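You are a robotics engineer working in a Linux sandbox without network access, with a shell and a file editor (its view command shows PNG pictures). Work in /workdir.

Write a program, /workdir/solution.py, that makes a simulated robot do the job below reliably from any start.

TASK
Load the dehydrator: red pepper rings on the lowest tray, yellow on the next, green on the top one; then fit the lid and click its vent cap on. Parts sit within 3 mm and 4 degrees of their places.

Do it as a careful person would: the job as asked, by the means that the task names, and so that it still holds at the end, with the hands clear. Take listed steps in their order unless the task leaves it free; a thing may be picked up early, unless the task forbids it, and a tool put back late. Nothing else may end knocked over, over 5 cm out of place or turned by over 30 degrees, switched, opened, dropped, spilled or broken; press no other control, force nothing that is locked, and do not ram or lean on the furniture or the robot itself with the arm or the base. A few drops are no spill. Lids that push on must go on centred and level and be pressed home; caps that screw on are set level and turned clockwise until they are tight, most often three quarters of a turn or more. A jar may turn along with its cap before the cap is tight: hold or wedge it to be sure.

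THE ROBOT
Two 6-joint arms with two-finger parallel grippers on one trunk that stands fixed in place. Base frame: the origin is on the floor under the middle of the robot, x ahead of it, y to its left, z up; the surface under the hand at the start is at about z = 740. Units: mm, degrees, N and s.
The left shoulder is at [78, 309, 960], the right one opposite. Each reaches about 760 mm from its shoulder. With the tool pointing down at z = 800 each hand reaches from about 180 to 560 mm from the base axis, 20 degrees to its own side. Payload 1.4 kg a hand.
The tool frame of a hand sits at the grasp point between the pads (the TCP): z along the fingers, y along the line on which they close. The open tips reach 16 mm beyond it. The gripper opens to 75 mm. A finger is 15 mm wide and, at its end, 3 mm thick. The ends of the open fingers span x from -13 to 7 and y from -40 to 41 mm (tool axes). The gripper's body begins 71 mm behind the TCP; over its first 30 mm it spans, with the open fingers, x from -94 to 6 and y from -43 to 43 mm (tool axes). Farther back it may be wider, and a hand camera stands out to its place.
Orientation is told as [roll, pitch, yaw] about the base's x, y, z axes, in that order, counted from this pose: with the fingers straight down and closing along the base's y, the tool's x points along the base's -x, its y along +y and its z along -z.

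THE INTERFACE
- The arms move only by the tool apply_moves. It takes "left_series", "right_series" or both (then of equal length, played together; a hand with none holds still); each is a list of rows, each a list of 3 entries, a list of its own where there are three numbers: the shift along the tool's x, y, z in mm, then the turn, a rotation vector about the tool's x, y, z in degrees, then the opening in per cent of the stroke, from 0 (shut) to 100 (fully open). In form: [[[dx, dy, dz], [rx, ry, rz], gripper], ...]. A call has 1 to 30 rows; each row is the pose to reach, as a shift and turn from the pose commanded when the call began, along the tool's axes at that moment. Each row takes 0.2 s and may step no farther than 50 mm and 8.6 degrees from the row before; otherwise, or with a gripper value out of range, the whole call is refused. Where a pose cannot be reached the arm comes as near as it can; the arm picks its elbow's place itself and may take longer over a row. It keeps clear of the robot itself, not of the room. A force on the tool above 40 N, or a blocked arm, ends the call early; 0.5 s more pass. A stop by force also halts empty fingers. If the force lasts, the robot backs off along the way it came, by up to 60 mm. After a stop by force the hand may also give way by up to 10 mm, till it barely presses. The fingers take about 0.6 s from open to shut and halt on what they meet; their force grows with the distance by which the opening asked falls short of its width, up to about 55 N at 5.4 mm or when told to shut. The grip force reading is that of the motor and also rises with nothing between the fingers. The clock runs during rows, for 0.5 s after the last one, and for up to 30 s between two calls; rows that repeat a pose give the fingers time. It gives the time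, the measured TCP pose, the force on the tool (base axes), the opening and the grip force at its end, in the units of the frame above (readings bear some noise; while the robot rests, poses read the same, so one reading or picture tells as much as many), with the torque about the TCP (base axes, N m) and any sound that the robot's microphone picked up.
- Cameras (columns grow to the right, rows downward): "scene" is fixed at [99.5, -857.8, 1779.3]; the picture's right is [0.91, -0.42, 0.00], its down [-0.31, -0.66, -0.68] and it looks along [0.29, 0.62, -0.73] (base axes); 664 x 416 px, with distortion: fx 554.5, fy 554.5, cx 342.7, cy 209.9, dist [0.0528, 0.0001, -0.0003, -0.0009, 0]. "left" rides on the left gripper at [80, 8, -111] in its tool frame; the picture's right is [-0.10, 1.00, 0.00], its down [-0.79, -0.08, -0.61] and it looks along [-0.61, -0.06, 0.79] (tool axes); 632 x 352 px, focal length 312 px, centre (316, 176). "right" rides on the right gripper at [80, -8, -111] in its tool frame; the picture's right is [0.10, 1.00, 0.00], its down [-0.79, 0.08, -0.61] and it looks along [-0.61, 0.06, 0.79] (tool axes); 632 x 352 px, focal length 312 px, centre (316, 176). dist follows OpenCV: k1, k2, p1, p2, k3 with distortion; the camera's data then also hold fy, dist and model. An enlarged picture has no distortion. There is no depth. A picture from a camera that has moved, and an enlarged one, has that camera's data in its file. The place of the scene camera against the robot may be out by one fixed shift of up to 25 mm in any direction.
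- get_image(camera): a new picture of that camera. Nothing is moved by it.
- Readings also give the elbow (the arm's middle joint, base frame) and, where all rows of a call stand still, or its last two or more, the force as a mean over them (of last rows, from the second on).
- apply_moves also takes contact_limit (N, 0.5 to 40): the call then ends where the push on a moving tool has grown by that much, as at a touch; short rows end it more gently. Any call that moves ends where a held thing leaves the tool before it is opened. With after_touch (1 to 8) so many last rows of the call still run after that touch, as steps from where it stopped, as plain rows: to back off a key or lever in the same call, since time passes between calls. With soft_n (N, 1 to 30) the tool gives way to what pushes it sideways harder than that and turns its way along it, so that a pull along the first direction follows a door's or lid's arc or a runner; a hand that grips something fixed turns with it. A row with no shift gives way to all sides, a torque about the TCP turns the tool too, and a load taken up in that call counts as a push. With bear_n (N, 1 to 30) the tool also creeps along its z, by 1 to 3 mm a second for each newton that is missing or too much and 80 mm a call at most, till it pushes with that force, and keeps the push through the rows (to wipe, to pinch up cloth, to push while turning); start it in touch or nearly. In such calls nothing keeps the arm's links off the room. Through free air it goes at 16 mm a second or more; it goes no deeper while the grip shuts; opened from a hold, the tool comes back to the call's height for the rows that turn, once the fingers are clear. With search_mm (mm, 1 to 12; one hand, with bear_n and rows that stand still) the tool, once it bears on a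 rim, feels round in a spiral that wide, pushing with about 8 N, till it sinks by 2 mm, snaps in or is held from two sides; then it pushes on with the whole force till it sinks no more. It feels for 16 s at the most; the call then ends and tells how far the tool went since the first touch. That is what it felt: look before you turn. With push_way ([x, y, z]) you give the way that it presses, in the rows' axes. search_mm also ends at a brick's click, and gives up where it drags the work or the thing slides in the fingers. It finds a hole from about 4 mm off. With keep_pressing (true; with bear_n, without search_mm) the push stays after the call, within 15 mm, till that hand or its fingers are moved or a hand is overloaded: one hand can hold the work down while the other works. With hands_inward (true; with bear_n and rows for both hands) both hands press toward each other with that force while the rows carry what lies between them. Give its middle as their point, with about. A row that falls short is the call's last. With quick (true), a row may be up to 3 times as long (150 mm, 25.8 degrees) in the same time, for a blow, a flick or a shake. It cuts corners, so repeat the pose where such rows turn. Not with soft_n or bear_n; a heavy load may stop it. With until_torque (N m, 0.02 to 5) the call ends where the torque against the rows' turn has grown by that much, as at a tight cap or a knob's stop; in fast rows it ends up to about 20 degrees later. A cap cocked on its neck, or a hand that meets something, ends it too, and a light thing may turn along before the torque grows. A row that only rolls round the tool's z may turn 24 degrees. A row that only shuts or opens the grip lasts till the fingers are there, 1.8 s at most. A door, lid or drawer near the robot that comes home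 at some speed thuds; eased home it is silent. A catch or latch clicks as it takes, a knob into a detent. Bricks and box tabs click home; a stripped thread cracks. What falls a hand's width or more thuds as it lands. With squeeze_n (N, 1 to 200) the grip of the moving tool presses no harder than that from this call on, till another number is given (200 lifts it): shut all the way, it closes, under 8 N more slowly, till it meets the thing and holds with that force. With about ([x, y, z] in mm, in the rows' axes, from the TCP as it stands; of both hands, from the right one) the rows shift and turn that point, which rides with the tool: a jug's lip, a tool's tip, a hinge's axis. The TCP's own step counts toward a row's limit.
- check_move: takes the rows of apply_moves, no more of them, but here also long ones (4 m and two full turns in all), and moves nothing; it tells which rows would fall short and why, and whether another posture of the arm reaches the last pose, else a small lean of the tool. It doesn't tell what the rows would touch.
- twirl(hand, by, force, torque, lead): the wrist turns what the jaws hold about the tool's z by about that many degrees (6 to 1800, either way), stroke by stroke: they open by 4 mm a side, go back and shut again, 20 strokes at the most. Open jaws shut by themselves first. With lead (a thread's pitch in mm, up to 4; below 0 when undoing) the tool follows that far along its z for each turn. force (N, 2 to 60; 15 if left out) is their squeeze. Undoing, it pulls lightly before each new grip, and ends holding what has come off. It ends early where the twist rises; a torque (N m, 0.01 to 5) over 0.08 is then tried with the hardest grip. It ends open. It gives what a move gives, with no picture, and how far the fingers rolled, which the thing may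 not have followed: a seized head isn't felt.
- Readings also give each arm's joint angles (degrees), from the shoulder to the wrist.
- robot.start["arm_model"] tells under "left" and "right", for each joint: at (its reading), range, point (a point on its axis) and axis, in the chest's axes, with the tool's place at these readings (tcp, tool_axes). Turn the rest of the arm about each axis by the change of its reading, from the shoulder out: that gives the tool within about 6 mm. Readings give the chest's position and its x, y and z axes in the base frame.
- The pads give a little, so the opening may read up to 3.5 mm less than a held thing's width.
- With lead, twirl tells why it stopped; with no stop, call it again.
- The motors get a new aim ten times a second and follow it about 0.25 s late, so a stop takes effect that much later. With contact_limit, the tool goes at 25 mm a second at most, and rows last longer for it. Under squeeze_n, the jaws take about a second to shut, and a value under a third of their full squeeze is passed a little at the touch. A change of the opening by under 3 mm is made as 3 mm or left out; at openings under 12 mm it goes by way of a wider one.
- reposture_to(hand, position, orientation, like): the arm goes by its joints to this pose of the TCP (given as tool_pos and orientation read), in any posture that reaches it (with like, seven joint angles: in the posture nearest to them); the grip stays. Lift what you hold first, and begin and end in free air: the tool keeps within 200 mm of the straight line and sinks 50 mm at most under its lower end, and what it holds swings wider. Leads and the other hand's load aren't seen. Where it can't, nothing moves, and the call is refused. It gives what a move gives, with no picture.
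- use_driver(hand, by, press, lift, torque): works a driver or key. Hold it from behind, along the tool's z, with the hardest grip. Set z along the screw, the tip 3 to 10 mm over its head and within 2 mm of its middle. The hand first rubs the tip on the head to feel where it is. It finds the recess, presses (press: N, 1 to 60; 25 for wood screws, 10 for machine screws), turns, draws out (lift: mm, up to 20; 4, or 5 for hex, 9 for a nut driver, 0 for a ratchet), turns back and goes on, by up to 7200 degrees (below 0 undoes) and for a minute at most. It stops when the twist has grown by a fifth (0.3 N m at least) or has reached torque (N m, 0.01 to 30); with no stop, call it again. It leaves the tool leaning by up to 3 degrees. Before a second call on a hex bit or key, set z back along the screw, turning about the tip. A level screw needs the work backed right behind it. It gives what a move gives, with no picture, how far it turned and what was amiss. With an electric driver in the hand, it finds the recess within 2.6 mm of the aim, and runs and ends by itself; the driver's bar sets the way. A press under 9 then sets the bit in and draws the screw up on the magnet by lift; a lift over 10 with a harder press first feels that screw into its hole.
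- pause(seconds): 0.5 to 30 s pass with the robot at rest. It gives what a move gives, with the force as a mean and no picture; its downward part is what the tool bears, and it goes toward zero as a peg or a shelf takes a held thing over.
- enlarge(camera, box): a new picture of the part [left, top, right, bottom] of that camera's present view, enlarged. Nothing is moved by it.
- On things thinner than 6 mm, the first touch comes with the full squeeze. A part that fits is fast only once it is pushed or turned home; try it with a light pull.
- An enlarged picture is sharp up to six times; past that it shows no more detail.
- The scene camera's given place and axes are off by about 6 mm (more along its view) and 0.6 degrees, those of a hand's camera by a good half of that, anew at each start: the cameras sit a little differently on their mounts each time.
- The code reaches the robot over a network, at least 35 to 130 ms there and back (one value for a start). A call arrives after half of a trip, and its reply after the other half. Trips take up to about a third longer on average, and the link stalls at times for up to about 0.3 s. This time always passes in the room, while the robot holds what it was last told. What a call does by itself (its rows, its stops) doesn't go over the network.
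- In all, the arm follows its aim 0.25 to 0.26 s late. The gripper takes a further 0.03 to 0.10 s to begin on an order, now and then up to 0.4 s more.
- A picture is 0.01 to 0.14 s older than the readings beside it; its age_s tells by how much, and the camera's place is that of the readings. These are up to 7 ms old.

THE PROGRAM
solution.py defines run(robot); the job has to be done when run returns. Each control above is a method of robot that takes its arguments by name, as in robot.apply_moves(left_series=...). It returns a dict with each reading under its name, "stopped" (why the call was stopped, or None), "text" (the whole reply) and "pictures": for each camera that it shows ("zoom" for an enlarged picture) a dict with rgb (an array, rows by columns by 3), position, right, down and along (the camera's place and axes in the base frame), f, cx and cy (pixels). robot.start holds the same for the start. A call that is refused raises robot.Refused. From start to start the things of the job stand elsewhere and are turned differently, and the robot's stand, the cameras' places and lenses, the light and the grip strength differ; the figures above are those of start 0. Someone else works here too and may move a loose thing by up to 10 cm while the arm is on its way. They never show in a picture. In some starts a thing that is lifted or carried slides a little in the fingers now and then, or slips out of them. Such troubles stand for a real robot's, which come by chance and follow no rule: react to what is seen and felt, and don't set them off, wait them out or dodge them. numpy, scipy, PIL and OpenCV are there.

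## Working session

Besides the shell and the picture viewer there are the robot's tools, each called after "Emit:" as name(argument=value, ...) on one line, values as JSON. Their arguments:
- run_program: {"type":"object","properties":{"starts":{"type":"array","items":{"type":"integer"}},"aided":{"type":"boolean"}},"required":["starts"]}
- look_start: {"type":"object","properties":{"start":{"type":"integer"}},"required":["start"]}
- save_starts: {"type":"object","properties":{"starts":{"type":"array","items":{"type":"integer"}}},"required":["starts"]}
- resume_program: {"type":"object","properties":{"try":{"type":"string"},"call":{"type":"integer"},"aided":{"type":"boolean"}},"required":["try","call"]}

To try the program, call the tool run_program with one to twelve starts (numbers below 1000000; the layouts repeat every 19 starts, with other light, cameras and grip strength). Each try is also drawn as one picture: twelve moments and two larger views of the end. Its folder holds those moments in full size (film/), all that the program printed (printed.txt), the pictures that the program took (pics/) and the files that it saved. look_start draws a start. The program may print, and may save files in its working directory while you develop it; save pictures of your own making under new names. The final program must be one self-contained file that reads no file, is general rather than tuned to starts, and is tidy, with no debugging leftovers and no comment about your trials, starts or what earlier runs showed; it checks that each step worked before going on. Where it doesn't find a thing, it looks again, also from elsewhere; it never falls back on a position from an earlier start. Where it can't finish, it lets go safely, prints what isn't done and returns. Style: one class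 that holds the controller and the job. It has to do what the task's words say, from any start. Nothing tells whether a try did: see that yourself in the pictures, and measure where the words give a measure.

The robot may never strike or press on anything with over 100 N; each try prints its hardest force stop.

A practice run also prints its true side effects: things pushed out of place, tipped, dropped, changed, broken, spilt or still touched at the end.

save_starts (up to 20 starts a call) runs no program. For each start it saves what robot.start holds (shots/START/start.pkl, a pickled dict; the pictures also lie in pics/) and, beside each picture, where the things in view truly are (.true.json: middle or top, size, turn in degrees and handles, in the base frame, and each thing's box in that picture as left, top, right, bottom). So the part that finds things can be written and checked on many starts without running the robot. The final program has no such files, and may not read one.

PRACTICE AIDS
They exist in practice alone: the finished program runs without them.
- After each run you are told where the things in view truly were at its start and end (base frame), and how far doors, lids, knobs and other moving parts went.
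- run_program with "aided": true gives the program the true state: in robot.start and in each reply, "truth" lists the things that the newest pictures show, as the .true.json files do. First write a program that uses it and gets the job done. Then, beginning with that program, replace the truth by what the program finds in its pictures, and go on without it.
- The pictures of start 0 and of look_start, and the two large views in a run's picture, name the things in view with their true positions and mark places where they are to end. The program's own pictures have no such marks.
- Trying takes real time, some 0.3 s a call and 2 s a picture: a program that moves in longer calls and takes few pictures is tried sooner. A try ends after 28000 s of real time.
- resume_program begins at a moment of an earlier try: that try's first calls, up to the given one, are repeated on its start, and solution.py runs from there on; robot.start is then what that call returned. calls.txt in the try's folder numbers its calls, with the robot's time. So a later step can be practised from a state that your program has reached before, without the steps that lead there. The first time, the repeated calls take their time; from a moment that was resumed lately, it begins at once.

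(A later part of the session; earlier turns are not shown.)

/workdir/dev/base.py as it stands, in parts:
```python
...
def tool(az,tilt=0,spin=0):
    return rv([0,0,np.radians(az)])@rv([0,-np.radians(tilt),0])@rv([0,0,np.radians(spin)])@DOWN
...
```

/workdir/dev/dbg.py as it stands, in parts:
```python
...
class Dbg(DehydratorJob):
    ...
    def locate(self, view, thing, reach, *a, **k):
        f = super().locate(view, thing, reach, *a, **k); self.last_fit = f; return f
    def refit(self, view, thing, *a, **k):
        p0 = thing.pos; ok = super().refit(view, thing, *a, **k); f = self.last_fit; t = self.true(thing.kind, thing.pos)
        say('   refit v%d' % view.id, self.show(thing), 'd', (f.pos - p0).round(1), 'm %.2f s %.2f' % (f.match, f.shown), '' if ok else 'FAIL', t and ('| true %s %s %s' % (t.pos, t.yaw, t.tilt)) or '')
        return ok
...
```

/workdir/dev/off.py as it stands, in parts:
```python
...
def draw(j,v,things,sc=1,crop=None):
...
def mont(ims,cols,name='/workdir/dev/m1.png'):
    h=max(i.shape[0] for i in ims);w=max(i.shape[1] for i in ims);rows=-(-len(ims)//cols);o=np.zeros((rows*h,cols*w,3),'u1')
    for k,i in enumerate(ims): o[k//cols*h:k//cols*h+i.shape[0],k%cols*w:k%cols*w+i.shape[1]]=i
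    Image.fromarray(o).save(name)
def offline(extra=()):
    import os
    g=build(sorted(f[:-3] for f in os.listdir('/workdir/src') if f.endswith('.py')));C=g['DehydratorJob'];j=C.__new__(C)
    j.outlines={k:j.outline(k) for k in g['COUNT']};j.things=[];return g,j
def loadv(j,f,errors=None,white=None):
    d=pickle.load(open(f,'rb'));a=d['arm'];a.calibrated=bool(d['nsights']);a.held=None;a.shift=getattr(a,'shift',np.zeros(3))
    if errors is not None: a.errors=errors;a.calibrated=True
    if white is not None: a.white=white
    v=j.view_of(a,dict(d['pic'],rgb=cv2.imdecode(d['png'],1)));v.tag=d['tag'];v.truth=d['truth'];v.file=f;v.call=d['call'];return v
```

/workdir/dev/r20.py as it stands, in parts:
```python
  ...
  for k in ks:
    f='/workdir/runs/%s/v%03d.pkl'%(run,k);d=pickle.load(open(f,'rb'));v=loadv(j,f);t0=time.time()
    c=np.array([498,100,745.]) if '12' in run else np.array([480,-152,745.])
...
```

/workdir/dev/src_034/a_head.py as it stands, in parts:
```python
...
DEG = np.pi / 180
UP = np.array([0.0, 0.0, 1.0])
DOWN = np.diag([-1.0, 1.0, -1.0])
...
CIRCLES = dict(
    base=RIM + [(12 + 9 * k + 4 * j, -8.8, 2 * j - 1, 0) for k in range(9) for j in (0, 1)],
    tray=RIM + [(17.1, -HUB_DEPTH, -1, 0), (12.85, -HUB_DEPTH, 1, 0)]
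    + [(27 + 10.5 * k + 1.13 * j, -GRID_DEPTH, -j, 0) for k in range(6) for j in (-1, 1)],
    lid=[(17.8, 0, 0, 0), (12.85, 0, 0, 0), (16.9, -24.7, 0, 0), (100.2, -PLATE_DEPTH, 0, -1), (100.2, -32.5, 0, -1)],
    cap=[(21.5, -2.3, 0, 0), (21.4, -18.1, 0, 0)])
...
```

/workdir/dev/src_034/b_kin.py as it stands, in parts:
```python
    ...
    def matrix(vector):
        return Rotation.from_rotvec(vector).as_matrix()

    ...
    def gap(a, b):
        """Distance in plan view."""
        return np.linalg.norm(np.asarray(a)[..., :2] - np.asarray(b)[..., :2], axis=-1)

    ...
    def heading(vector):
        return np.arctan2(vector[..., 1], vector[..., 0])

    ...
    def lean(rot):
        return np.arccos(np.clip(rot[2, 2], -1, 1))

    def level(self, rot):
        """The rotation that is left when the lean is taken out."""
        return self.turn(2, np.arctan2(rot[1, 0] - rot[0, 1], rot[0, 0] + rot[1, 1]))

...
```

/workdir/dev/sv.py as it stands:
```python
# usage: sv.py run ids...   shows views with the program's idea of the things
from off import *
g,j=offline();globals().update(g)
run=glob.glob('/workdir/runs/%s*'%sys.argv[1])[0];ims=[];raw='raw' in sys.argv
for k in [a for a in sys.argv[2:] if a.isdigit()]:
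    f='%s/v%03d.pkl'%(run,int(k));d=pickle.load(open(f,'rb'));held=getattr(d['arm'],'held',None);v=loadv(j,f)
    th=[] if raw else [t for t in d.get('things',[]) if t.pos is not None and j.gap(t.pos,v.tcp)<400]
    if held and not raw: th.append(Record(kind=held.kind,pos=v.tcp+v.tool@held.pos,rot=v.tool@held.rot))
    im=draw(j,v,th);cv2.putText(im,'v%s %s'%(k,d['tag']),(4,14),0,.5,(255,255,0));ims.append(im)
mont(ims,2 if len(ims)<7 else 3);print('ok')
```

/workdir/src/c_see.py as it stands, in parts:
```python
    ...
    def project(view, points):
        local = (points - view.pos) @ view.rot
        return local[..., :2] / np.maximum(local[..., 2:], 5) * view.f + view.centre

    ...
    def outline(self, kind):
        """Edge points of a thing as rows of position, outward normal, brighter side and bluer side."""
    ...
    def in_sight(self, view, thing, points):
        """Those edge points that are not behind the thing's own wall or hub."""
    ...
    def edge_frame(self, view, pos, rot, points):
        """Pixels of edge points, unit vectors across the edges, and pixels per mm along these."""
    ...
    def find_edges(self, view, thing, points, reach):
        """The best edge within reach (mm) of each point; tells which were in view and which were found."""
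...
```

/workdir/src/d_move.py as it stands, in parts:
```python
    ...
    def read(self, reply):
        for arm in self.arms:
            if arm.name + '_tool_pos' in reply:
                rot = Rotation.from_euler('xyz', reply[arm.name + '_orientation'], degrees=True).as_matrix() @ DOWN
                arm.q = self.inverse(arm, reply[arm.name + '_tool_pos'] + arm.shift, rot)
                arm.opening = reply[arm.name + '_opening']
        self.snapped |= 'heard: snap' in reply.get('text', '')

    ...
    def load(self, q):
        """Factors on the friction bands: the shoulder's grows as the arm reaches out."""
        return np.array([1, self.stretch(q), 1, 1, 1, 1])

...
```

```bash
cd /workdir/dev; cat > r23.py <<'EOF'
from off import *
g,j=offline();globals().update(g)
def tr(d,n,z=None):
    c=[np.array(t['centre']) for t in d['truth'] or [] if n in t['name']]
    return max(c,key=lambda c:c[2]) if c else None
for run in sorted(glob.glob('/workdir/runs/%s*'%sys.argv[1])):
  for f in sorted(glob.glob(run+'/v*.pkl')):
    d=pickle.load(open(f,'rb'));h=d['arm'].held
    if not h or h.kind!='lid' or d['arm'].name!='left' or len(d['stack'])<4: continue
    v=loadv(j,f);j.things=d['things'];j.stack=d['stack'];top=Record(**vars(j.stack[-1]))
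    lid=Record(kind='lid',pos=v.tcp+v.tool@h.pos,rot=v.tool@h.rot)
    if j.gap(lid.pos,top.pos)>20: continue
    okl=j.refit(v,lid,6,(5,6*DEG));p0=top.pos
    t=j.locate(v,top,6,(4,4*DEG))
    a,b=tr(d,'lid'),tr(d,'tray')
    print(run[-7:],f[-8:-4],'h %.0f'%(lid.pos[2]-914),'tray m %.2f s %.2f lean %.1f'%(t.match,t.shown,j.lean(t.rot)/DEG),'d',(t.pos-p0).round(1),'lid m %.2f lean %.1f'%(getattr(lid,'match',0),j.lean(lid.rot)/DEG),'lid-tray',(lid.pos-t.pos)[:2].round(1),'true',None if a is None else (a-b)[:2],'tray est-true',(t.pos-b)[:2].round(1))
EOF
python3 r23.py 039 | head -60; python3 r23.py 035
```

```text
start22 v001 h 40 tray m 0.62 s 0.71 lean 0.2 d [-0.5 -0.7  0. ] lid m 0.65 lean 0.1 lid-tray [1.3 0.4] true None tray est-true [15. -5.]
start22 v002 h 40 tray m 0.61 s 0.71 lean 0.2 d [-0.4 -0.7  0. ] lid m 0.65 lean 0.2 lid-tray [1.3 0.4] true None tray est-true [15. -5.]
start22 v003 h 0 tray m 0.55 s 0.70 lean 0.1 d [ 0.2 -0.9 -0.6] lid m 0.70 lean 0.5 lid-tray [0.4 0.8] true [0. 1.] tray est-true [16.6 -5.2]
start22 v004 h 0 tray m 0.53 s 0.70 lean 0.2 d [ 0.1 -0.9 -0.6] lid m 0.75 lean 0.4 lid-tray [0.6 0.9] true None tray est-true [16.5 -5.2]
start22 v005 h 16 tray m 0.55 s 0.70 lean 0.3 d [-0.1 -0.9 -0.4] lid m 0.75 lean 0.6 lid-tray [1.7 0.9] true None tray est-true [16.3 -5.2]
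start22 v006 h 38 tray m 0.61 s 0.71 lean 0.2 d [-0.5 -0.8 -0.2] lid m 0.66 lean 0.2 lid-tray [1.9 0.6] true None tray est-true [15.9 -5.2]
start22 v007 h 38 tray m 0.60 s 0.71 lean 0.2 d [-0.6 -0.8 -0.3] lid m 0.71 lean 0.1 lid-tray [1.9 0.7] true None tray est-true [15.9 -5.1]
start22 v008 h 2 tray m 0.51 s 0.71 lean 0.2 d [-0.5 -0.2 -0.8] lid m 0.50 lean 0.2 lid-tray [-5.   0.6] true None tray est-true [16.  -5.6]
start22 v009 h -0 tray m 0.53 s 0.70 lean 0.3 d [-0.4  0.3 -0.1] lid m 0.75 lean 0.1 lid-tray [1.3 1.2] true [-1.  1.] tray est-true [16. -6.]
start22 v010 h -0 tray m 0.51 s 0.70 lean 0.2 d [-0.4  0.3 -0.1] lid m 0.81 lean 0.1 lid-tray [1.3 1. ] true [-1.  1.] tray est-true [16. -6.]
start22 v011 h 16 tray m 0.55 s 0.70 lean 0.1 d [-0.9  0.6 -0.7] lid m 0.74 lean 0.1 lid-tray [2.2 1.1] true None tray est-true [15.6 -5.7]
start22 v012 h 40 tray m 0.60 s 0.69 lean 0.1 d [-1.   0.6 -0.1] lid m 0.68 lean 0.1 lid-tray [2.5 1.1] true None tray est-true [15.4 -5.7]
start22 v013 h 40 tray m 0.58 s 0.69 lean 0.2 d [-1.   0.6 -0.1] lid m 0.64 lean 0.1 lid-tray [2.5 1.1] true None tray est-true [15.4 -5.7]
start22 v014 h 3 tray m 0.51 s 0.71 lean 0.2 d [-0.7  2.4 -0.6] lid m 0.47 lean 1.1 lid-tray [-6.1  3.1] true [-5.  1.] tray est-true [15.8 -3.9]
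start22 v015 h -0 tray m 0.51 s 0.71 lean 0.0 d [-0.6  0.  -0. ] lid m 0.76 lean 0.1 lid-tray [0.3 0.3] true [-1.  0.] tray est-true [16.8 -6.3]
start22 v016 h -0 tray m 0.51 s 0.71 lean 0.1 d [-0.6 -0.  -0. ] lid m 0.68 lean 0.1 lid-tray [0.2 0.3] true [-1.  0.] tray est-true [16.8 -6.3]
start22 v017 h 15 tray m 0.55 s 0.70 lean 0.1 d [-0.8  0.1 -0.5] lid m 0.70 lean 0.2 lid-tray [0.5 0.2] true [-1.  0.] tray est-true [16.7 -6.3]
start22 v018 h 40 tray m 0.56 s 0.69 lean 0.2 d [-1.1  0.3 -0. ] lid m 0.72 lean 0.6 lid-tray [0.1 0.2] true None tray est-true [16.3 -6. ]
start22 v019 h 40 tray m 0.57 s 0.69 lean 0.1 d [-1.   0.3 -0. ] lid m 0.67 lean 0.7 lid-tray [0.1 0.3] true None tray est-true [16.4 -6. ]
start22 v020 h 3 tray m 0.52 s 0.72 lean 0.2 d [-0.9  2.1 -0.7] lid m 0.53 lean 1.4 lid-tray [-6.3  1.1] true [-5.  0.] tray est-true [16.6 -4.2]
start22 v021 h 3 tray m 0.50 s 0.71 lean 0.2 d [-0.5 -0.1 -0.1] lid m 0.00 lean 0.2 lid-tray [-0.9 -1.8] true [-3. -2.] tray est-true [16.9 -5.4]
start22 v022 h 7 tray m 0.51 s 0.70 lean 0.1 d [-0.4  1.1 -0.5] lid m 0.70 lean 0.2 lid-tray [-0.4  5.2] true [-2.  5.] tray est-true [17.  -5.2]
start22 v023 h 0 tray m 0.50 s 0.70 lean 0.0 d [-0.5  1.   0.2] lid m 0.78 lean 0.2 lid-tray [ 1.5 -1.1] true [ 0. -1.] tray est-true [16.9 -4.3]
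start22 v024 h 0 tray m 0.49 s 0.70 lean 0.1 d [-0.7  1.   0.2] lid m 0.79 lean 0.1 lid-tray [ 1.7 -1.1] true [ 0. -1.] tray est-true [16.8 -4.3]
start22 v025 h 14 tray m 0.52 s 0.69 lean 0.1 d [-0.9  0.5 -0.6] lid m 0.78 lean 0.5 lid-tray [ 0.7 -1.1] true [-2. -1.] tray est-true [16.5 -4.8]
start22 v026 h 40 tray m 0.55 s 0.66 lean 0.1 d [-1.4  0.3 -0.4] lid m 0.71 lean 0.6 lid-tray [-0.4 -1.3] true [-3. -1.] tray est-true [16. -5.]
start22 v027 h 40 tray m 0.56 s 0.66 lean 0.0 d [-1.4  0.3 -0.4] lid m 0.75 lean 0.9 lid-tray [-0.3 -1.2] true [-3. -1.] tray est-true [16. -5.]
start22 v028 h 3 tray m 0.50 s 0.71 lean 0.1 d [-0.5  0.9 -0. ] lid m 0.77 lean 2.9 lid-tray [-0.9  0.6] true [-4.  1.] tray est-true [16.9 -4.4]
start22 v029 h 1 tray m 0.49 s 0.70 lean 0.1 d [-0.3 -0.2  0.2] lid m 0.72 lean 0.1 lid-tray [1.3 0.4] true [-1.  0.] tray est-true [17.2 -5.5]
start22 v030 h 1 tray m 0.50 s 0.70 lean 0.1 d [-0.3 -0.1  0.2] lid m 0.74 lean 0.1 lid-tray [1.4 0.3] true [-1.  0.] tray est-true [17.1 -5.5]
start22 v031 h 16 tray m 0.51 s 0.68 lean 0.1 d [-1.  -0.2 -0.5] lid m 0.75 lean 0.5 lid-tray [1.8 0.4] true [-1.  0.] tray est-true [16.5 -5.5]
start22 v032 h 43 tray m 0.63 s 0.61 lean 0.1 d [-1.2 -0.  -0.4] lid m 0.70 lean 0.4 lid-tray [1.3 0.1] true [-1.  0.] tray est-true [16.2 -5.3]
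start22 v033 h 43 tray m 0.61 s 0.61 lean 0.1 d [-1.2 -0.  -0.4] lid m 0.70 lean 0.3 lid-tray [1.3 0.1] true [-1.  0.] tray est-true [16.2 -5.3]
start22 v034 h 3 tray m 0.48 s 0.71 lean 0.1 d [-0.5  0.8 -0. ] lid m 0.67 lean 3.0 lid-tray [-1.   0.5] true [-4.  1.] tray est-true [16.9 -4.5]
start22 v035 h 5 tray m 0.50 s 0.71 lean 0.2 d [ 0.1  2.4 -0.1] lid m 0.77 lean 1.5 lid-tray [0.2 2.8] true [-2.  3.] tray est-true [17.6 -3.9]
start22 v036 h 5 tray m 0.46 s 0.70 lean 0.2 d [0.8 0.2 0.1] lid m 0.00 lean 0.9 lid-tray [-0.3 -2.9] true [-3. -3.] tray est-true [17.2 -5.1]
start22 v037 h 1 tray m 0.46 s 0.71 lean 0.1 d [0.9 0.5 0.1] lid m 0.64 lean 0.3 lid-tray [0.9 1. ] true [-1.  2.] tray est-true [18.4 -4.8]
start22 v038 h 1 tray m 0.47 s 0.71 lean 0.1 d [1.  0.5 0.2] lid m 0.62 lean 0.1 lid-tray [0.6 1.1] true [-1.  2.] tray est-true [18.4 -4.8]
start22 v039 h 14 tray m 0.51 s 0.68 lean 0.1 d [ 0.2  0.7 -0.4] lid m 0.69 lean 0.3 lid-tray [0.3 0.8] true [-2.  0.] tray est-true [17.7 -5.7]
start22 v040 h 39 tray m 0.64 s 0.59 lean 0.1 d [-0.3  0.7 -0.1] lid m 0.70 lean 0.7 lid-tray [-0.3  0.6] true [-2.  0.] tray est-true [17.2 -5.6]
start22 v041 h 39 tray m 0.63 s 0.59 lean 0.1 d [-0.3  0.7 -0. ] lid m 0.71 lean 0.7 lid-tray [-0.2  0.6] true [-2.  0.] tray est-true [17.1 -5.6]
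start22 v042 h 5 tray m 0.49 s 0.71 lean 0.1 d [0.6 1.6 0.1] lid m 0.65 lean 1.4 lid-tray [-1.1  2.4] true [-2.  3.] tray est-true [18.  -4.7]
start22 v043 h 2 tray m 0.46 s 0.70 lean 0.1 d [ 0.9 -0.3  0.2] lid m 0.63 lean 0.8 lid-tray [ 2.7 -0.6] true [ 1. -1.] tray est-true [18.3 -4.6]
start22 v044 h 2 tray m 0.47 s 0.70 lean 0.2 d [ 0.9 -0.4  0.2] lid m 0.61 lean 1.2 lid-tray [ 3.1 -0.6] true [ 1. -1.] tray est-true [18.3 -4.7]
start22 v045 h 13 tray m 0.51 s 0.65 lean 0.2 d [ 0.7 -0.4 -0.3] lid m 0.68 lean 1.4 lid-tray [ 3.2 -0.6] true [ 1. -1.] tray est-true [18.1 -4.7]
start22 v046 h 38 tray m 0.65 s 0.55 lean 0.1 d [ 0.1 -0.6  0.1] lid m 0.71 lean 1.4 lid-tray [ 3.5 -0.7] true [ 1. -1.] tray est-true [17.6 -4.9]
start22 v047 h 38 tray m 0.64 s 0.55 lean 0.1 d [ 0.2 -0.6  0.1] lid m 0.70 lean 1.5 lid-tray [ 3.6 -0.6] true [ 1. -1.] tray est-true [17.6 -4.9]
start22 v048 h 6 tray m 0.46 s 0.70 lean 0.3 d [ 0.9 -1.3 -0.2] lid m 0.60 lean 0.7 lid-tray [-0.4  2.7] true [-2.  3.] tray est-true [18.4 -5.6]
start22 v049 h 7 tray m 0.48 s 0.69 lean 0.3 d [ 2.4 -0.1  0.4] lid m 0.66 lean 0.5 lid-tray [ 0.5 -3.5] true [-2. -3.] tray est-true [17.9 -3.4]
start22 v050 h 2 tray m 0.42 s 0.71 lean 0.2 d [ 1.7 -0.3  0.5] lid m 0.63 lean 0.2 lid-tray [2.6 1. ] true [0. 1.] tray est-true [18.1 -5.6]
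start22 v051 h 2 tray m 0.43 s 0.71 lean 0.3 d [ 1.7 -0.3  0.5] lid m 0.65 lean 0.2 lid-tray [2.5 1. ] true [0. 1.] tray est-true [18.1 -5.6]
start22 v052 h 11 tray m 0.52 s 0.66 lean 0.2 d [ 1.4 -0.2 -0.1] lid m 0.64 lean 0.6 lid-tray [1.4 0.8] true [-1.  1.] tray est-true [17.9 -5.5]
start22 v053 h 35 tray m 0.62 s 0.55 lean 0.1 d [ 0.7 -0.1  0.3] lid m 0.64 lean 1.0 lid-tray [0.  0.5] true [-2.  0.] tray est-true [17.2 -5.4]
start21 v329 h 38 tray m 0.61 s 0.72 lean 0.2 d [-1.2 -1.6  0.9] lid m 0.80 lean 0.1 lid-tray [2.4 3.2] true None tray est-true [-4.9 -2.6]
start21 v330 h -0 tray m 0.58 s 0.68 lean 0.1 d [-0.6  0.2  0.6] lid m 0.77 lean 0.2 lid-tray [ 1.5 -0.3] true None tray est-true [-4.3 -0.8]
start22 v334 h 40 tray m 0.61 s 0.71 lean 0.2 d [-0.5 -0.7  0. ] lid m 0.64 lean 0.1 lid-tray [1.3 0.5] true None tray est-true [15.  -5.1]
start22 v335 h -0 tray m 0.50 s 0.70 lean 0.3 d [-1.9 -0.4  0. ] lid m 0.70 lean 0.1 lid-tray [1.7 0.3] true None tray est-true [16.6 -5.7]
start23 v317 h 37 tray m 0.59 s 0.67 lean 0.2 d [-0.6 -1.3  0.5] lid m 0.69 lean 1.0 lid-tray [0.4 3.3] true None tray est-true [7.  0.8]
start23 v318 h -1 tray m 0.54 s 0.67 lean 0.2 d [-0.7 -0.7  0. ] lid m 0.69 lean 0.4 lid-tray [1.4 0.2] true None tray est-true [6.9 0.5]
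start25 v346 h 37 tray m 0.60 s 0.67 lean 0.0 d [0.3 1.1 0.2] lid m 0.79 lean 0.2 lid-tray [-1.7 -1.4] true None tray est-true [10.1  0. ]
start25 v347 h 0 tray m 0.55 s 0.68 lean 0.1 d [-0.2 -0.6  0.2] lid m 0.84 lean 0.6 lid-tray [0.2 1.1] true None tray est-true [ 9.6 -1.7]
start28 v338 h 36 tray m 0.56 s 0.68 lean 0.2 d [0.4 2.9 0.1] lid m 0.73 lean 0.3 lid-tray [-0.7 -3.1] true None tray est-true [14.2 -2. ]
start28 v339 h -1 tray m 0.54 s 0.66 lean 0.1 d [ 0.2  1.3 -0.4] lid m 0.75 lean 0.2 lid-tray [ 0.8 -1.6] true None tray est-true [15.  -3.6]
start29 v331 h 38 tray m 0.58 s 0.69 lean 0.3 d [-0.8 -1.   0.2] lid m 0.73 lean 0.4 lid-tray [1.3 2.3] true None tray est-true [18.7 -2. ]
start29 v332 h -0 tray m 0.51 s 0.68 lean 0.3 d [-0.8  0.5  0.5] lid m 0.72 lean 0.3 lid-tray [ 0.3 -0.5] true None tray est-true [19.7  0.4]
start30 v323 h 36 tray m 0.58 s 0.72 lean 0.1 d [ 0.5 -0.7  0.8] lid m 0.69 lean 0.3 lid-tray [ 1. -0.] true None tray est-true [-11.    6.4]
start30 v324 h -1 tray m 0.57 s 0.69 lean 0.1 d [-0.5 -0.7  0.1] lid m 0.76 lean 0.4 lid-tray [0.9 0.8] true None tray est-true [-11.    6.4]
start32 v322 h 39 tray m 0.61 s 0.72 lean 0.2 d [-0.1  0.9  0.8] lid m 0.80 lean 0.4 lid-tray [ 2.1 -0.7] true None tray est-true [5.6 9.2]
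start32 v323 h -1 tray m 0.57 s 0.70 lean 0.3 d [-1.5 -0.3  0.3] lid m 0.83 lean 0.3 lid-tray [1.1 0.4] true None tray est-true [6.2 8. ]
start36 v313 h 38 tray m 0.59 s 0.70 lean 0.1 d [0.2 0.3 0.1] lid m 0.73 lean 0.1 lid-tray [2.6 0.3] true None tray est-true [6.  3.5]
start36 v314 h -1 tray m 0.52 s 0.69 lean 0.3 d [-0.7 -0.2  0.4] lid m 0.78 lean 0.2 lid-tray [ 0.5 -0.7] true None tray est-true [6. 3.]
start38 v437 h 36 tray m 0.58 s 0.68 lean 0.2 d [-0.1 -1.6  0.2] lid m 0.80 lean 0.5 lid-tray [-1.2  3.4] true None tray est-true [-11.7   4.3]
start38 v438 h 1 tray m 0.50 s 0.67 lean 0.2 d [-0.5  0.2 -0.5] lid m 0.84 lean 0.8 lid-tray [ 1.  -0.3] true None tray est-true [-12.1   6.2]
```

```bash
cd /workdir/dev; cat > r24.py <<'EOF'
from off import *
g,j=offline();globals().update(g)
f='/workdir/runs/%s/v%03d.pkl'%(sys.argv[1],int(sys.argv[2]))
d=pickle.load(open(f,'rb'));h=d['arm'].held;v=loadv(j,f);j.things=d['things'];j.stack=d['stack']
lid=Record(kind='lid',pos=v.tcp+v.tool@h.pos,rot=v.tool@h.rot);j.refit(v,lid,6,(5,6*DEG))
S=j.in_sight(v,lid,j.outlines['lid']);found,across,seen,good=j.find_edges(v,lid,S,2.5)
px,ac,sc=j.edge_frame(v,lid.pos,lid.rot,S);miss=((found-px)*across).sum(1)/sc
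ang=np.degrees(j.heading(S[:,:3]@lid.rot.T));r=np.hypot(S[:,0],S[:,1]).round(2)
for key in sorted(set(zip(r,S[:,2]))):
    m=(r==key[0])&(S[:,2]==key[1])&good;o=np.argsort(ang[m]);print(key,' '.join('%.0f:%.1f'%x for x in zip(ang[m][o],miss[m][o])))
im=draw(j,v,[lid],2);raw=draw(j,v,[],6)[110*6:230*6,210*6:420*6];im2=draw(j,v,[lid],6)[110*6:230*6,210*6:420*6]
mont([im,im2],1)
EOF
python3 r24.py 039_start22 32
```

```text
(np.float64(12.85), np.float64(0.0)) -175:0.2 -166:0.1 -157:0.2 -148:0.0 -139:0.1 -67:2.8 -58:2.8 -40:2.9 -13:3.0 -4:3.0 5:3.0 41:0.0 50:-0.3 59:0.5 68:-0.2 122:0.1 131:0.1 140:-0.0 149:0.1 158:-0.3 167:-0.0 176:-0.1
(np.float64(16.9), np.float64(-24.7)) -175:-0.1 -166:0.7 -157:-0.8 -148:-1.1 -139:-0.8 -130:-0.4 -121:-0.1 -112:0.5 105:-0.2 114:-0.5 123:-1.0 131:-1.2 140:-1.4 149:0.8 158:0.8 167:-1.7 176:-0.3
(np.float64(17.8), np.float64(0.0)) -175:-0.0 -166:-0.2 -157:0.0 -148:-0.1 -49:-1.0 -40:-1.0 -31:-1.1 -22:-0.7 -13:-0.8 -4:-0.7 5:-1.1 14:-1.0 23:-1.1 32:-0.5 41:-0.5 50:-0.8 140:-0.0 149:-0.1 158:0.1 167:-0.0 176:0.2
(np.float64(100.2), np.float64(-32.5)) 
(np.float64(100.2), np.float64(-27.6)) -133:0.1 -130:-0.2 -127:-0.3 -124:0.1 -121:-0.0 -118:-0.0 -115:-0.0 -112:-0.2 -109:0.0 -106:-0.2 -103:0.2 -100:0.2 -97:-0.1 -94:0.4 -91:-0.1 -88:0.1 -85:0.6 -82:0.2 -79:0.4 -76:0.5 -73:0.7 -70:0.6 -67:0.7 -64:1.0 -61:0.7 -55:-1.9 -52:-0.9 -16:-0.7 -13:-0.3 -10:0.3 38:-0.4 41:-0.1 44:-0.2 47:-0.7 50:-1.7 53:-1.2 56:-0.7 59:-0.8 62:-1.3 65:1.4 68:0.8 71:1.0 74:0.7 77:0.4 80:0.2 83:0.1 86:0.5 89:0.1 92:0.0 95:0.3 98:0.1 101:-0.2 104:-0.0 107:-0.0 110:0.1 113:-0.0 116:0.1 119:-0.1
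```

View /workdir/dev/m1.png

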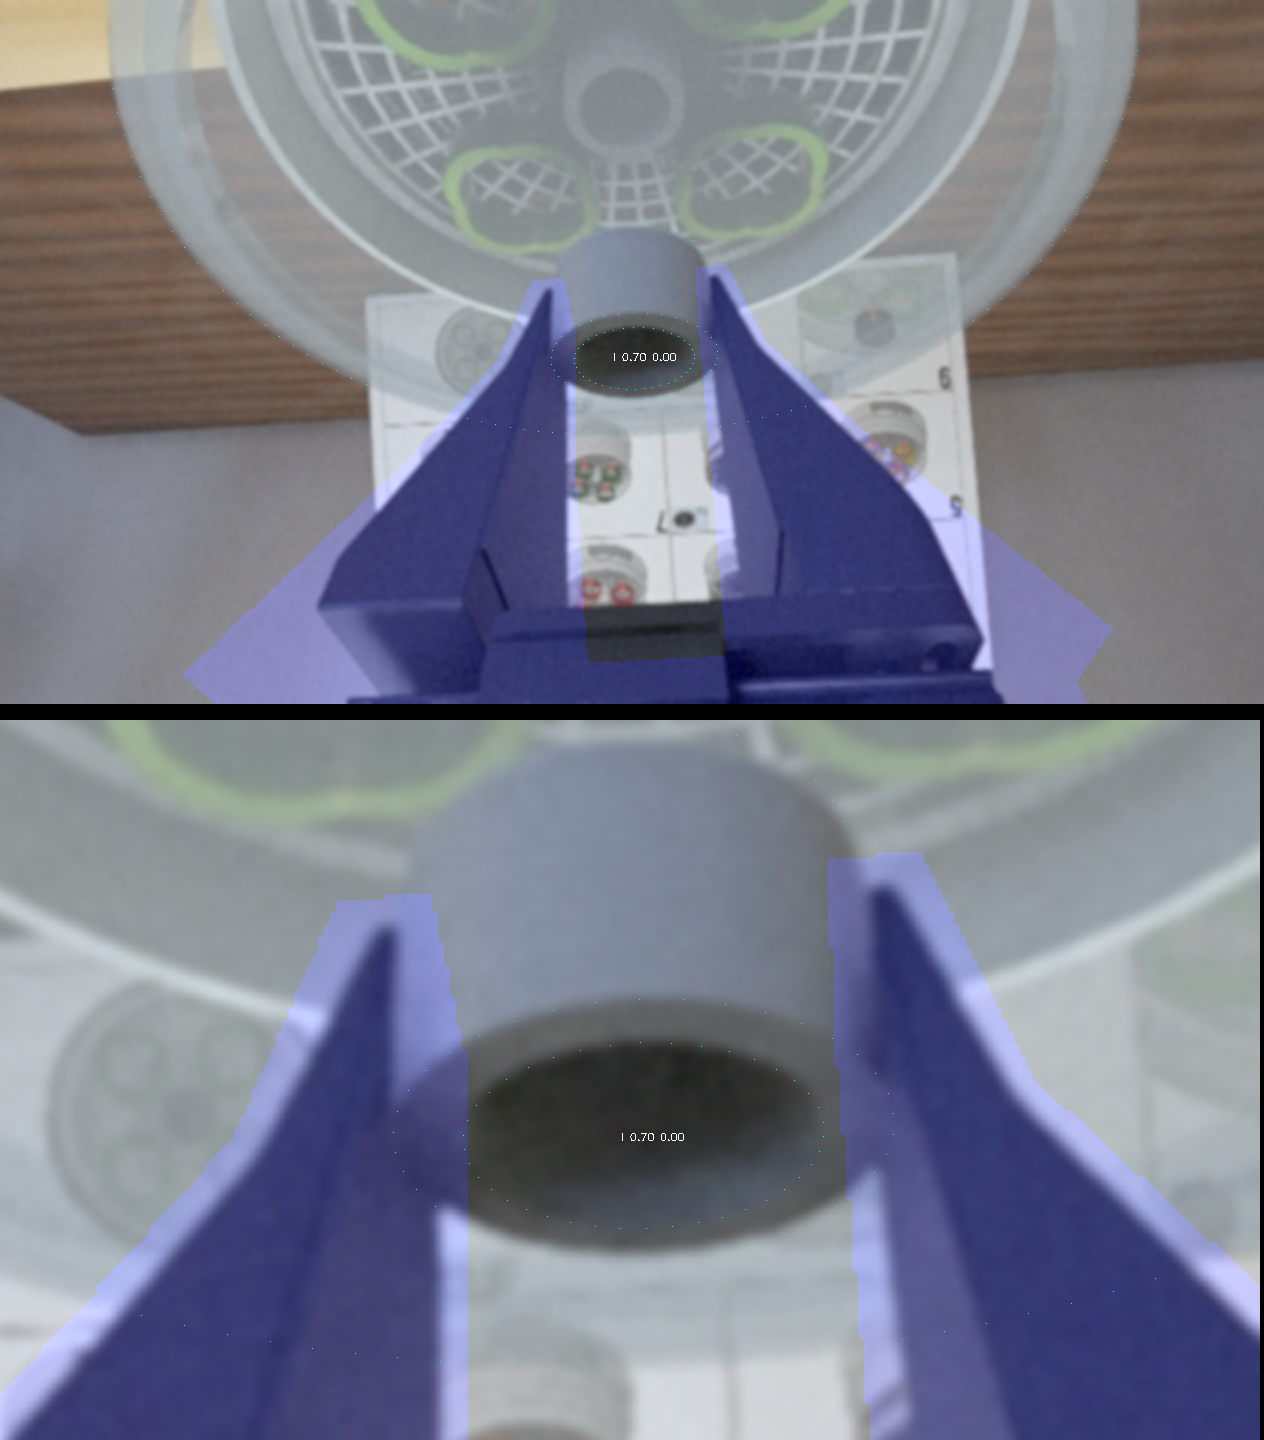

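```bash
cd /workdir/dev; python3 sv.py 035_start22 347 340 332 324 raw
```

```text
ok
```

View /workdir/dev/m1.png

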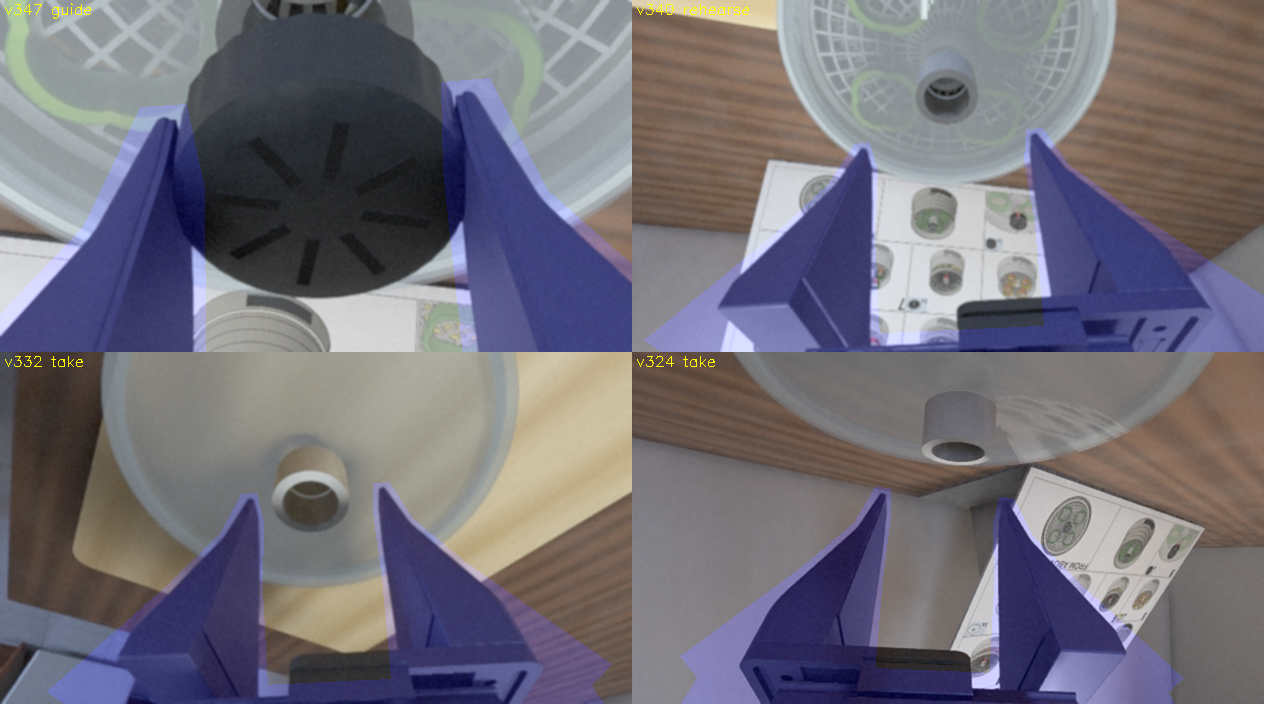

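```bash
cd /workdir/dev; cat > r25.py <<'EOF'
from off import *
import scipy.sparse as sp
g,j=offline();globals().update(g)
items=[]
for run in sorted(glob.glob('/workdir/runs/03[45]_*')):
  for f in sorted(glob.glob(run+'/v*.pkl'))[-60:]:
    d=pickle.load(open(f,'rb'));h=d['arm'].held
    if d['tag'] not in('take','seat','rehearse','set_down','nudge'): continue
    v=None
    if h and h.kind=='lid': v=loadv(j,f);lid=Record(kind='lid',pos=v.tcp+v.tool@h.pos,rot=v.tool@h.rot);how='held'
    elif not h and len(d['stack'])in(4,5):
        c=[t for t in d['things'] if t.kind=='lid']
        if not c: continue
        v=loadv(j,f);lid=Record(**vars(c[0]));how='stack' if lid.placed else 'table'
    if v is None or np.linalg.norm(v.pos-lid.pos)>215 or not j.refit(v,lid,6,(5,6*DEG)) or lid.match<0.6: continue
    for k in ('rgb','grey','tones','free'): setattr(v,k,getattr(v,k).astype('f2'))
    items.append((v,lid,how,f))
print(len(items))
C=np.array([c[:2] for c in CIRCLES['lid']],float)
def pts(C):
    g['CIRCLES']['lid']=[(r,z,*c[2:]) for (r,z),c in zip(C,g['CIRCLES']['lid'])];o=j.outline('lid')
    return o
S0=j.outlines['lid'].copy();idx=np.array([np.argmin(np.hypot(np.hypot(p[0],p[1])-C[:,0],p[2]-C[:,1])) for p in S0])
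start=[l.pos.copy() for _,l,_,_ in items]
for it,reach in enumerate((1.5,1.2,1,1)):
    obs=[]
    for v,l,how,f in items:
        w=Record(**{**vars(v),**{k:getattr(v,k).astype('f4') for k in('rgb','grey','tones','free')}})
        vis=j.in_sight(v,l,np.c_[S0,np.arange(len(S0))])[:,-1].astype(int);S=S0[vis].copy();S[:,:2]=S[:,3:5]*C[idx[vis],:1];S[:,2]=C[idx[vis],1]
        found,across,seen,good=j.find_edges(w,l,S,reach);obs.append((vis[good],found[good],across[good]))
    def res(x):
        c=C+x[:10].reshape(5,2);out=[]
        for k,((v,l,how,f),(vis,found,across)) in enumerate(zip(items,obs)):
            p=x[10+5*k:15+5*k];P=np.c_[S0[vis,3:5]*c[idx[vis],:1],c[idx[vis],1]]
            out.append(((j.project(v,l.pos+p[:3]+P@(j.matrix([p[3]/100,p[4]/100,0])@l.rot).T)-found)*across).sum(1))
        return np.concatenate(out+[x[:10]*np.array([.05,.05,.05,.05,.05,.05,100,100,.05,.05])])
    n=[len(o[0]) for o in obs];A=sp.lil_matrix((sum(n)+10,10+5*len(n)),dtype=int);A[:,:10]=1;a=0
    for k,m in enumerate(n): A[a:a+m,10+5*k:15+5*k]=1;a+=m
    r=least_squares(res,np.zeros(A.shape[1]),jac_sparsity=A,loss='cauchy',f_scale=.3,max_nfev=25)
    C=C+r.x[:10].reshape(5,2)
    for k,(v,l,how,f) in enumerate(items): p=r.x[10+5*k:15+5*k];l.pos=l.pos+p[:3];l.rot=j.matrix([p[3]/100,p[4]/100,0])@l.rot
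    print(it,C.round(2).tolist(),'med',np.median(abs(r.fun)).round(3),flush=True)
for how in ('held','stack','table'):
    dd=np.array([(l.pos-s)@j.level(v.tool@DOWN) for (v,l,h,f),s in zip(items,start) if h==how]);print(how,len(dd),dd.mean(0),dd.std(0),'lean',np.median([j.lean(l.rot)/DEG for v,l,h,f in items if h==how]))
EOF
time python3 r25.py
```

```text
246
0 [[17.8, -0.06], [12.94, 0.04], [16.87, -24.39], [100.2, -27.6], [100.2, -32.5]] med 0.229
1 [[17.78, -0.08], [12.96, 0.05], [16.95, -24.07], [100.19, -27.58], [100.2, -32.5]] med 0.228
2 [[17.79, -0.08], [12.95, 0.03], [17.24, -23.21], [100.19, -27.59], [100.2, -32.49]] med 0.226
3 [[17.79, -0.09], [12.96, 0.03], [17.44, -22.72], [100.19, -27.58], [100.21, -32.49]] med 0.224
held 91 [ 0.   -0.    0.01] [0.02 0.01 0.01] lean 0.8135953631173409
stack 77 [0.01 0.   0.  ] [0.02 0.01 0.01] lean 0.18283210580778103
table 78 [0.01 0.   0.01] [0.01 0.01 0.01] lean 0.6521373767760235
real	0m36.901s
user	0m45.164s
sys	0m1.673s
```

```bash
cd /workdir/dev; python3 - <<'EOF'
s=open('r25.py').read()
a=s.index("    def res(x):");b=s.index("    print(it,")
s=s[:a]+'''    for inner in range(6):
        H=np.diag([.01,.01,.01,.01,.01,.01,1e8,1e8,1,1.]);b=np.zeros(10);keep=[];alls=[]
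        for (v,l,how,f),(vis,found,across) in zip(items,obs):
            def res(x):
                c=C+x[5:].reshape(5,2);P=np.c_[S0[vis,3:5]*c[idx[vis],:1],c[idx[vis],1]]
                return ((j.project(v,l.pos+x[:3]+P@(j.matrix([x[3]/100,x[4]/100,0])@l.rot).T)-found)*across).sum(1)
            r0=res(np.zeros(15));J=np.array([(res(e*.01)-r0)*100 for e in np.eye(15)]).T;w=1/(.25**2+r0**2);alls.append(r0)
            N=J.T@(J*w[:,None]);q=J.T@(w*r0);Ai=np.linalg.inv(N[:5,:5]+.01*np.eye(5))
            H+=N[5:,5:]-N[5:,:5]@Ai@N[:5,5:];b+=q[5:]-N[5:,:5]@Ai@q[:5];keep.append((Ai,N[:5,5:],q[:5]))
        dc=-np.linalg.solve(H,b);C=C+dc.reshape(5,2)
        for (v,l,how,f),(Ai,B,q) in zip(items,keep): p=-Ai@(q+B@dc);l.pos=l.pos+p[:3];l.rot=j.matrix([p[3]/100,p[4]/100,0])@l.rot
    r=Record(fun=np.concatenate(alls))
'''+s[b:]
s=s.replace("(1.5,1.2,1,1)","(1.5,1.5,1.2,1.2,1,1)")
open('r25.py','w').write(s)
EOF
time python3 r25.py
```

```text
246
0 [[17.82, -0.22], [12.98, -0.13], [17.4, -23.19], [100.2, -27.6], [100.72, -31.87]] med 0.215
1 [[17.82, -0.26], [12.99, -0.14], [17.56, -22.72], [100.2, -27.6], [101.23, -31.44]] med 0.212
2 [[17.83, -0.28], [12.99, -0.16], [17.6, -22.63], [100.2, -27.6], [101.37, -32.01]] med 0.213
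3 [[17.83, -0.29], [12.99, -0.16], [17.61, -22.58], [100.2, -27.6], [101.23, -32.55]] med 0.212
4 [[17.83, -0.29], [13.0, -0.17], [17.62, -22.56], [100.2, -27.6], [101.18, -32.73]] med 0.213
5 [[17.83, -0.3], [13.0, -0.17], [17.63, -22.56], [100.2, -27.6], [101.13, -32.94]] med 0.214
held 91 [ 0.23 -0.01  0.04] [0.28 0.12 0.06] lean 0.9038534004628901
stack 77 [ 0.17 -0.02 -0.03] [0.07 0.03 0.12] lean 0.17113791877585513
table 78 [0.31 0.02 0.02] [0.19 0.03 0.05] lean 0.6975583133512118
real	0m25.749s
user	0m24.573s
sys	0m1.166s
```

```bash
cd /workdir/dev; cat > r26.py <<'EOF'
from off import *
g,j=offline();globals().update(g)
if 'new' in sys.argv:
    CIRCLES['lid'][:3]=[(17.85,0,0,0),(13.0,0,0,0),(17.65,-22.3,0,0)];j.outlines['lid']=j.outline('lid')
for run in sorted(glob.glob('/workdir/runs/03[45]_*')):
  out=[];seen=False
  for f in sorted(glob.glob(run+'/v*.pkl'))[-60:]:
    d=pickle.load(open(f,'rb'));h=d['arm'].held
    if d['tag']=='seat' and h.kind=='lid': seen=True;out=[]
    if not seen or d['tag'] not in ('seat','check_part','measure_drift','rehearse','nudge') or len(out)>3: continue
    v=loadv(j,f);j.things=d['things'];j.stack=d['stack'];top=Record(**vars(j.stack[3]))
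    lid=Record(kind='lid',pos=top.pos+31*UP,rot=np.eye(3))
    if not j.refit(v,lid,6,(5,6*DEG)): continue
    t=j.locate(v,top,6,(4,4*DEG));e=v.pos-lid.pos
    out.append('%s eye%s %s m%.2f'%(d['tag'][:4],e[[0,2]].round(0),(lid.pos-t.pos).round(1),t.match))
  print(run[-7:],' | '.join(out))
EOF
python3 r26.py new
```

```text
_start1 seat eye[-80. 105.] [ 2.5  0.3 30.7] m0.59 | chec eye[-167.  201.] [ 3.   0.4 30.2] m0.60 | meas eye[-128.  196.] [ 2.7  0.4 30. ] m0.60 | nudg eye[ -7. 149.] [ 1.2  1.4 30.2] m0.60
start12 seat eye[-79. 106.] [ 2.2 -0.  30.8] m0.58 | chec eye[-164.  204.] [ 2.4  0.  30.3] m0.61 | meas eye[-139.  190.] [ 2.8 -0.1 29.7] m0.60 | chec eye[-141.  199.] [ 2.5 -0.  29.8] m0.61
start14 seat eye[-87. 112.] [ 0.9  0.2 30.3] m0.57 | chec eye[-156.  218.] [ 0.4 -0.1 30.4] m0.61 | meas eye[-88. 180.] [ 0.6  0.1 29.8] m0.57 | chec eye[-135.  214.] [ 0.6  0.1 30.3] m0.61
start15 seat eye[-81. 108.] [ 0.5  0.8 30.4] m0.59 | chec eye[-115.  188.] [ 0.4  0.7 30.2] m0.61 | meas eye[-126.  199.] [ 0.4  0.8 30.3] m0.59 | chec eye[-145.  201.] [ 0.3  0.7 30.6] m0.60
start16 seat eye[-91. 102.] [ 0.7 -1.1 30.6] m0.54 | chec eye[-182.  196.] [ 0.7 -0.8 30.5] m0.61 | meas eye[-154.  184.] [ 1.2 -0.9 30. ] m0.60 | nudg eye[-95. 143.] [ 0.8 -0.9 29.9] m0.56
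start17 seat eye[-83.  99.] [ 0.9 -1.4 30.8] m0.52 | chec eye[-103.  183.] [ 0.2 -1.1 30.6] m0.55 | meas eye[-115.  196.] [ 0.3 -0.9 30.7] m0.58 | chec eye[-134.  199.] [ 0.4 -0.9 31. ] m0.57
start18 seat eye[-77. 101.] [ 1.3  0.1 30.4] m0.59 | chec eye[-148.  207.] [ 0.9 -0.1 30.2] m0.62 | meas eye[-126.  193.] [ 1.8 -0.1 29.4] m0.57 | nudg eye[-19. 143.] [ 0.3 -1.  29.8] m0.57
_start2 
_start3 
_start5 seat eye[-94.  88.] [ 0.3 -0.2 30.9] m0.51 | chec eye[-161.  202.] [-0.2  0.1 31.1] m0.59 | meas eye[-135.  189.] [ 0.4 -0.  30.1] m0.55 | nudg eye[-32. 146.] [-0.8 -0.7 30.4] m0.52
_start7 seat eye[-98.  90.] [ 0.3 -0.  31.5] m0.52 | chec eye[-174.  191.] [ 0.6 -0.3 30.2] m0.57 | meas eye[-149.  182.] [ 0.8 -0.2 30. ] m0.54 | chec eye[-154.  193.] [ 0.8 -0.4 30. ] m0.56
_start8 seat eye[-106.   87.] [ 2.7 -0.5 30.9] m0.52 | chec eye[-188.  194.] [ 2.3 -0.7 30.8] m0.57 | meas eye[-157.  183.] [ 2.8 -0.5 30.1] m0.57 | nudg eye[-56. 142.] [ 1.6  0.7 30.2] m0.50
start21 seat eye[-79. 110.] [ 1.5 -0.3 30.5] m0.58 | chec eye[-163.  205.] [ 1.8 -0.5 30.3] m0.60 | meas eye[-124.  201.] [ 1.5 -0.4 30.2] m0.60 | chec eye[-140.  202.] [ 1.5 -0.5 30.4] m0.61
start22 seat eye[-88.  97.] [ 1.7  0.3 30.7] m0.50 | chec eye[-179.  189.] [ 0.6  0.3 31.4] m0.54 | meas eye[-150.  178.] [ 1.6  0.3 30.5] m0.56 | chec eye[-157.  187.] [ 1.2  0.2 30.8] m0.52
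start23 seat eye[-95.  91.] [ 1.5  0.2 30.5] m0.54 | chec eye[-158.  202.] [ 0.9  0.2 30.6] m0.62 | meas eye[-134.  189.] [ 1.3  0.3 30.1] m0.58 | chec eye[-138.  200.] [ 1.2  0.3 30.2] m0.60
start25 seat eye[-95.  90.] [ 0.2  1.  31.6] m0.55 | chec eye[-178.  191.] [ 0.4  0.8 30.5] m0.60 | meas eye[-150.  181.] [ 0.5  0.9 30.3] m0.60 | chec eye[-155.  190.] [ 0.2  0.8 30.5] m0.59
start28 seat eye[-80.  96.] [ 1.  -1.8 30.4] m0.54 | chec eye[-151.  197.] [-0.1 -0.9 31.7] m0.60 | meas eye[-128.  187.] [ 0.3 -1.4 31.1] m0.59 | chec eye[-131.  194.] [ 0.2 -1.3 31.3] m0.61
start29 seat eye[-81.  99.] [ 0.4 -0.6 30.4] m0.51 | chec eye[-169.  189.] [-0.  -0.5 30.9] m0.59 | meas eye[-128.  191.] [ 0.7 -0.7 29.4] m0.58 | chec eye[-150.  188.] [ 0.6 -0.6 30. ] m0.59
start30 seat eye[-78. 108.] [ 0.9  0.7 30.3] m0.57 | chec eye[-161.  206.] [ 0.6  1.  30.7] m0.59 | meas eye[-119.  202.] [ 0.7  0.9 30.2] m0.60 | nudg eye[-78. 152.] [ 0.6  1.3 30.1] m0.56
start32 seat eye[-81. 108.] [ 1.1  0.4 30.5] m0.57 | chec eye[-116.  185.] [ 1.3  0.3 30. ] m0.60 | meas eye[-126.  197.] [ 1.5  0.3 29.8] m0.61 | nudg eye[-33. 150.] [ 0.3  1.3 30.3] m0.57
start36 seat eye[-90. 103.] [ 0.4 -0.7 30.5] m0.52 | chec eye[-107.  191.] [ 0.2 -0.8 30. ] m0.60 | meas eye[-120.  204.] [ 0.3 -0.7 30. ] m0.58 | nudg eye[-56. 154.] [ 0.1 -1.5 29.4] m0.48
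start38 seat eye[-87.  90.] [ 0.9 -0.3 32.3] m0.50 | chec eye[-154.  199.] [ 0.7  0.3 31. ] m0.58 | meas eye[-143.  175.] [ 1.4  0.1 30.3] m0.57 | chec eye[-148.  188.] [ 0.9  0.3 30.9] m0.58
```

```bash
cd /workdir/dev; cat > r27.py <<'EOF'
from off import *
g,j=offline();globals().update(g)
items=[]
for run in sorted(glob.glob('/workdir/runs/03[45]_*')):
  out=[];seen=False
  for f in sorted(glob.glob(run+'/v*.pkl'))[-60:]:
    d=pickle.load(open(f,'rb'));h=d['arm'].held
    if d['tag']=='seat' and h.kind=='lid': seen=True;out=[]
    if not seen or d['tag'] not in ('seat','check_part','measure_drift','nudge') or len(out)>3 or (len(out)==3 and d['tag']!='nudge'): continue
    v=loadv(j,f);top=Record(**vars(d['stack'][3]));t=j.locate(v,top,6,(4,4*DEG));out.append((v,t))
  if out: items.append(out)
for R,D in ((100.2,27.6),(99.5,27.6),(100.2,28.6),(100.2,29.4),(99.8,28.6),(100,29)):
    g['PLATE_DEPTH']=D;CIRCLES['lid'][:]=[(17.85,0,0,0),(13.0,0,0,0),(17.65,-22.4,0,0),(R,-D,0,-1),(R,-D-4.9,0,-1)];j.outlines['lid']=j.outline('lid');rows=[];nud=[]
    for out in items:
        row=[]
        for v,t in out:
            l=j.locate(v,Record(kind='lid',pos=t.pos+31*UP,rot=np.eye(3)),4,(5,6*DEG));e=(l.pos-v.pos)[:2];row.append(np.r_[l.pos-t.pos,l.match,(l.rot[:2,2]-t.rot[:2,2])@e/np.linalg.norm(e)/DEG,e/np.linalg.norm(e)])
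        rows.append(row[:3])
        if len(row)>3: de=row[3][5:]-row[2][5:];nud.append((de@(row[3]-row[2])[:2],de@de))
    a=np.array(rows);print(R,D,*['| x %.1f..%.1f z %.1f m %.2f ln %.2f'%(*np.percentile(a[:,k,0],(7,93)),a[:,k,2].mean(),a[:,k,3].mean(),a[:,k,4].mean()) for k in range(3)],'azimuth bias %.2f'%(np.sum(nud,0)[0]/np.sum(nud,0)[1]),flush=True)
EOF
python3 r27.py
```

```text
100.2 27.6 | x 0.3..2.4 z 30.7 m 0.81 ln 0.21 | x -0.0..2.4 z 30.6 m 0.75 ln 0.86 | x 0.3..2.8 z 30.1 m 0.79 ln 0.55 azimuth bias 1.43
99.5 27.6 | x -0.4..1.8 z 31.6 m 0.77 ln 0.25 | x -1.1..1.2 z 32.0 m 0.73 ln 0.82 | x -0.5..1.7 z 31.5 m 0.75 ln 0.53 azimuth bias 0.69
100.2 28.6 | x -0.4..1.8 z 31.5 m 0.76 ln -0.08 | x -0.4..1.4 z 31.3 m 0.75 ln 0.51 | x -0.2..1.9 z 31.0 m 0.79 ln 0.25 azimuth bias 0.96
100.2 29.4 | x -0.9..1.4 z 32.2 m 0.67 ln -0.30 | x -0.5..0.8 z 31.8 m 0.73 ln 0.20 | x -0.5..1.3 z 31.7 m 0.77 ln 0.00 azimuth bias 0.62
99.8 28.6 | x -0.8..1.5 z 32.0 m 0.70 ln -0.07 | x -0.9..0.6 z 32.1 m 0.73 ln 0.48 | x -0.7..1.3 z 31.8 m 0.75 ln 0.24 azimuth bias 0.57
100 29 | x -0.9..1.4 z 32.1 m 0.69 ln -0.18 | x -0.7..0.6 z 31.9 m 0.73 ln 0.34 | x -0.6..1.3 z 31.8 m 0.76 ln 0.13 azimuth bias 0.55
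```

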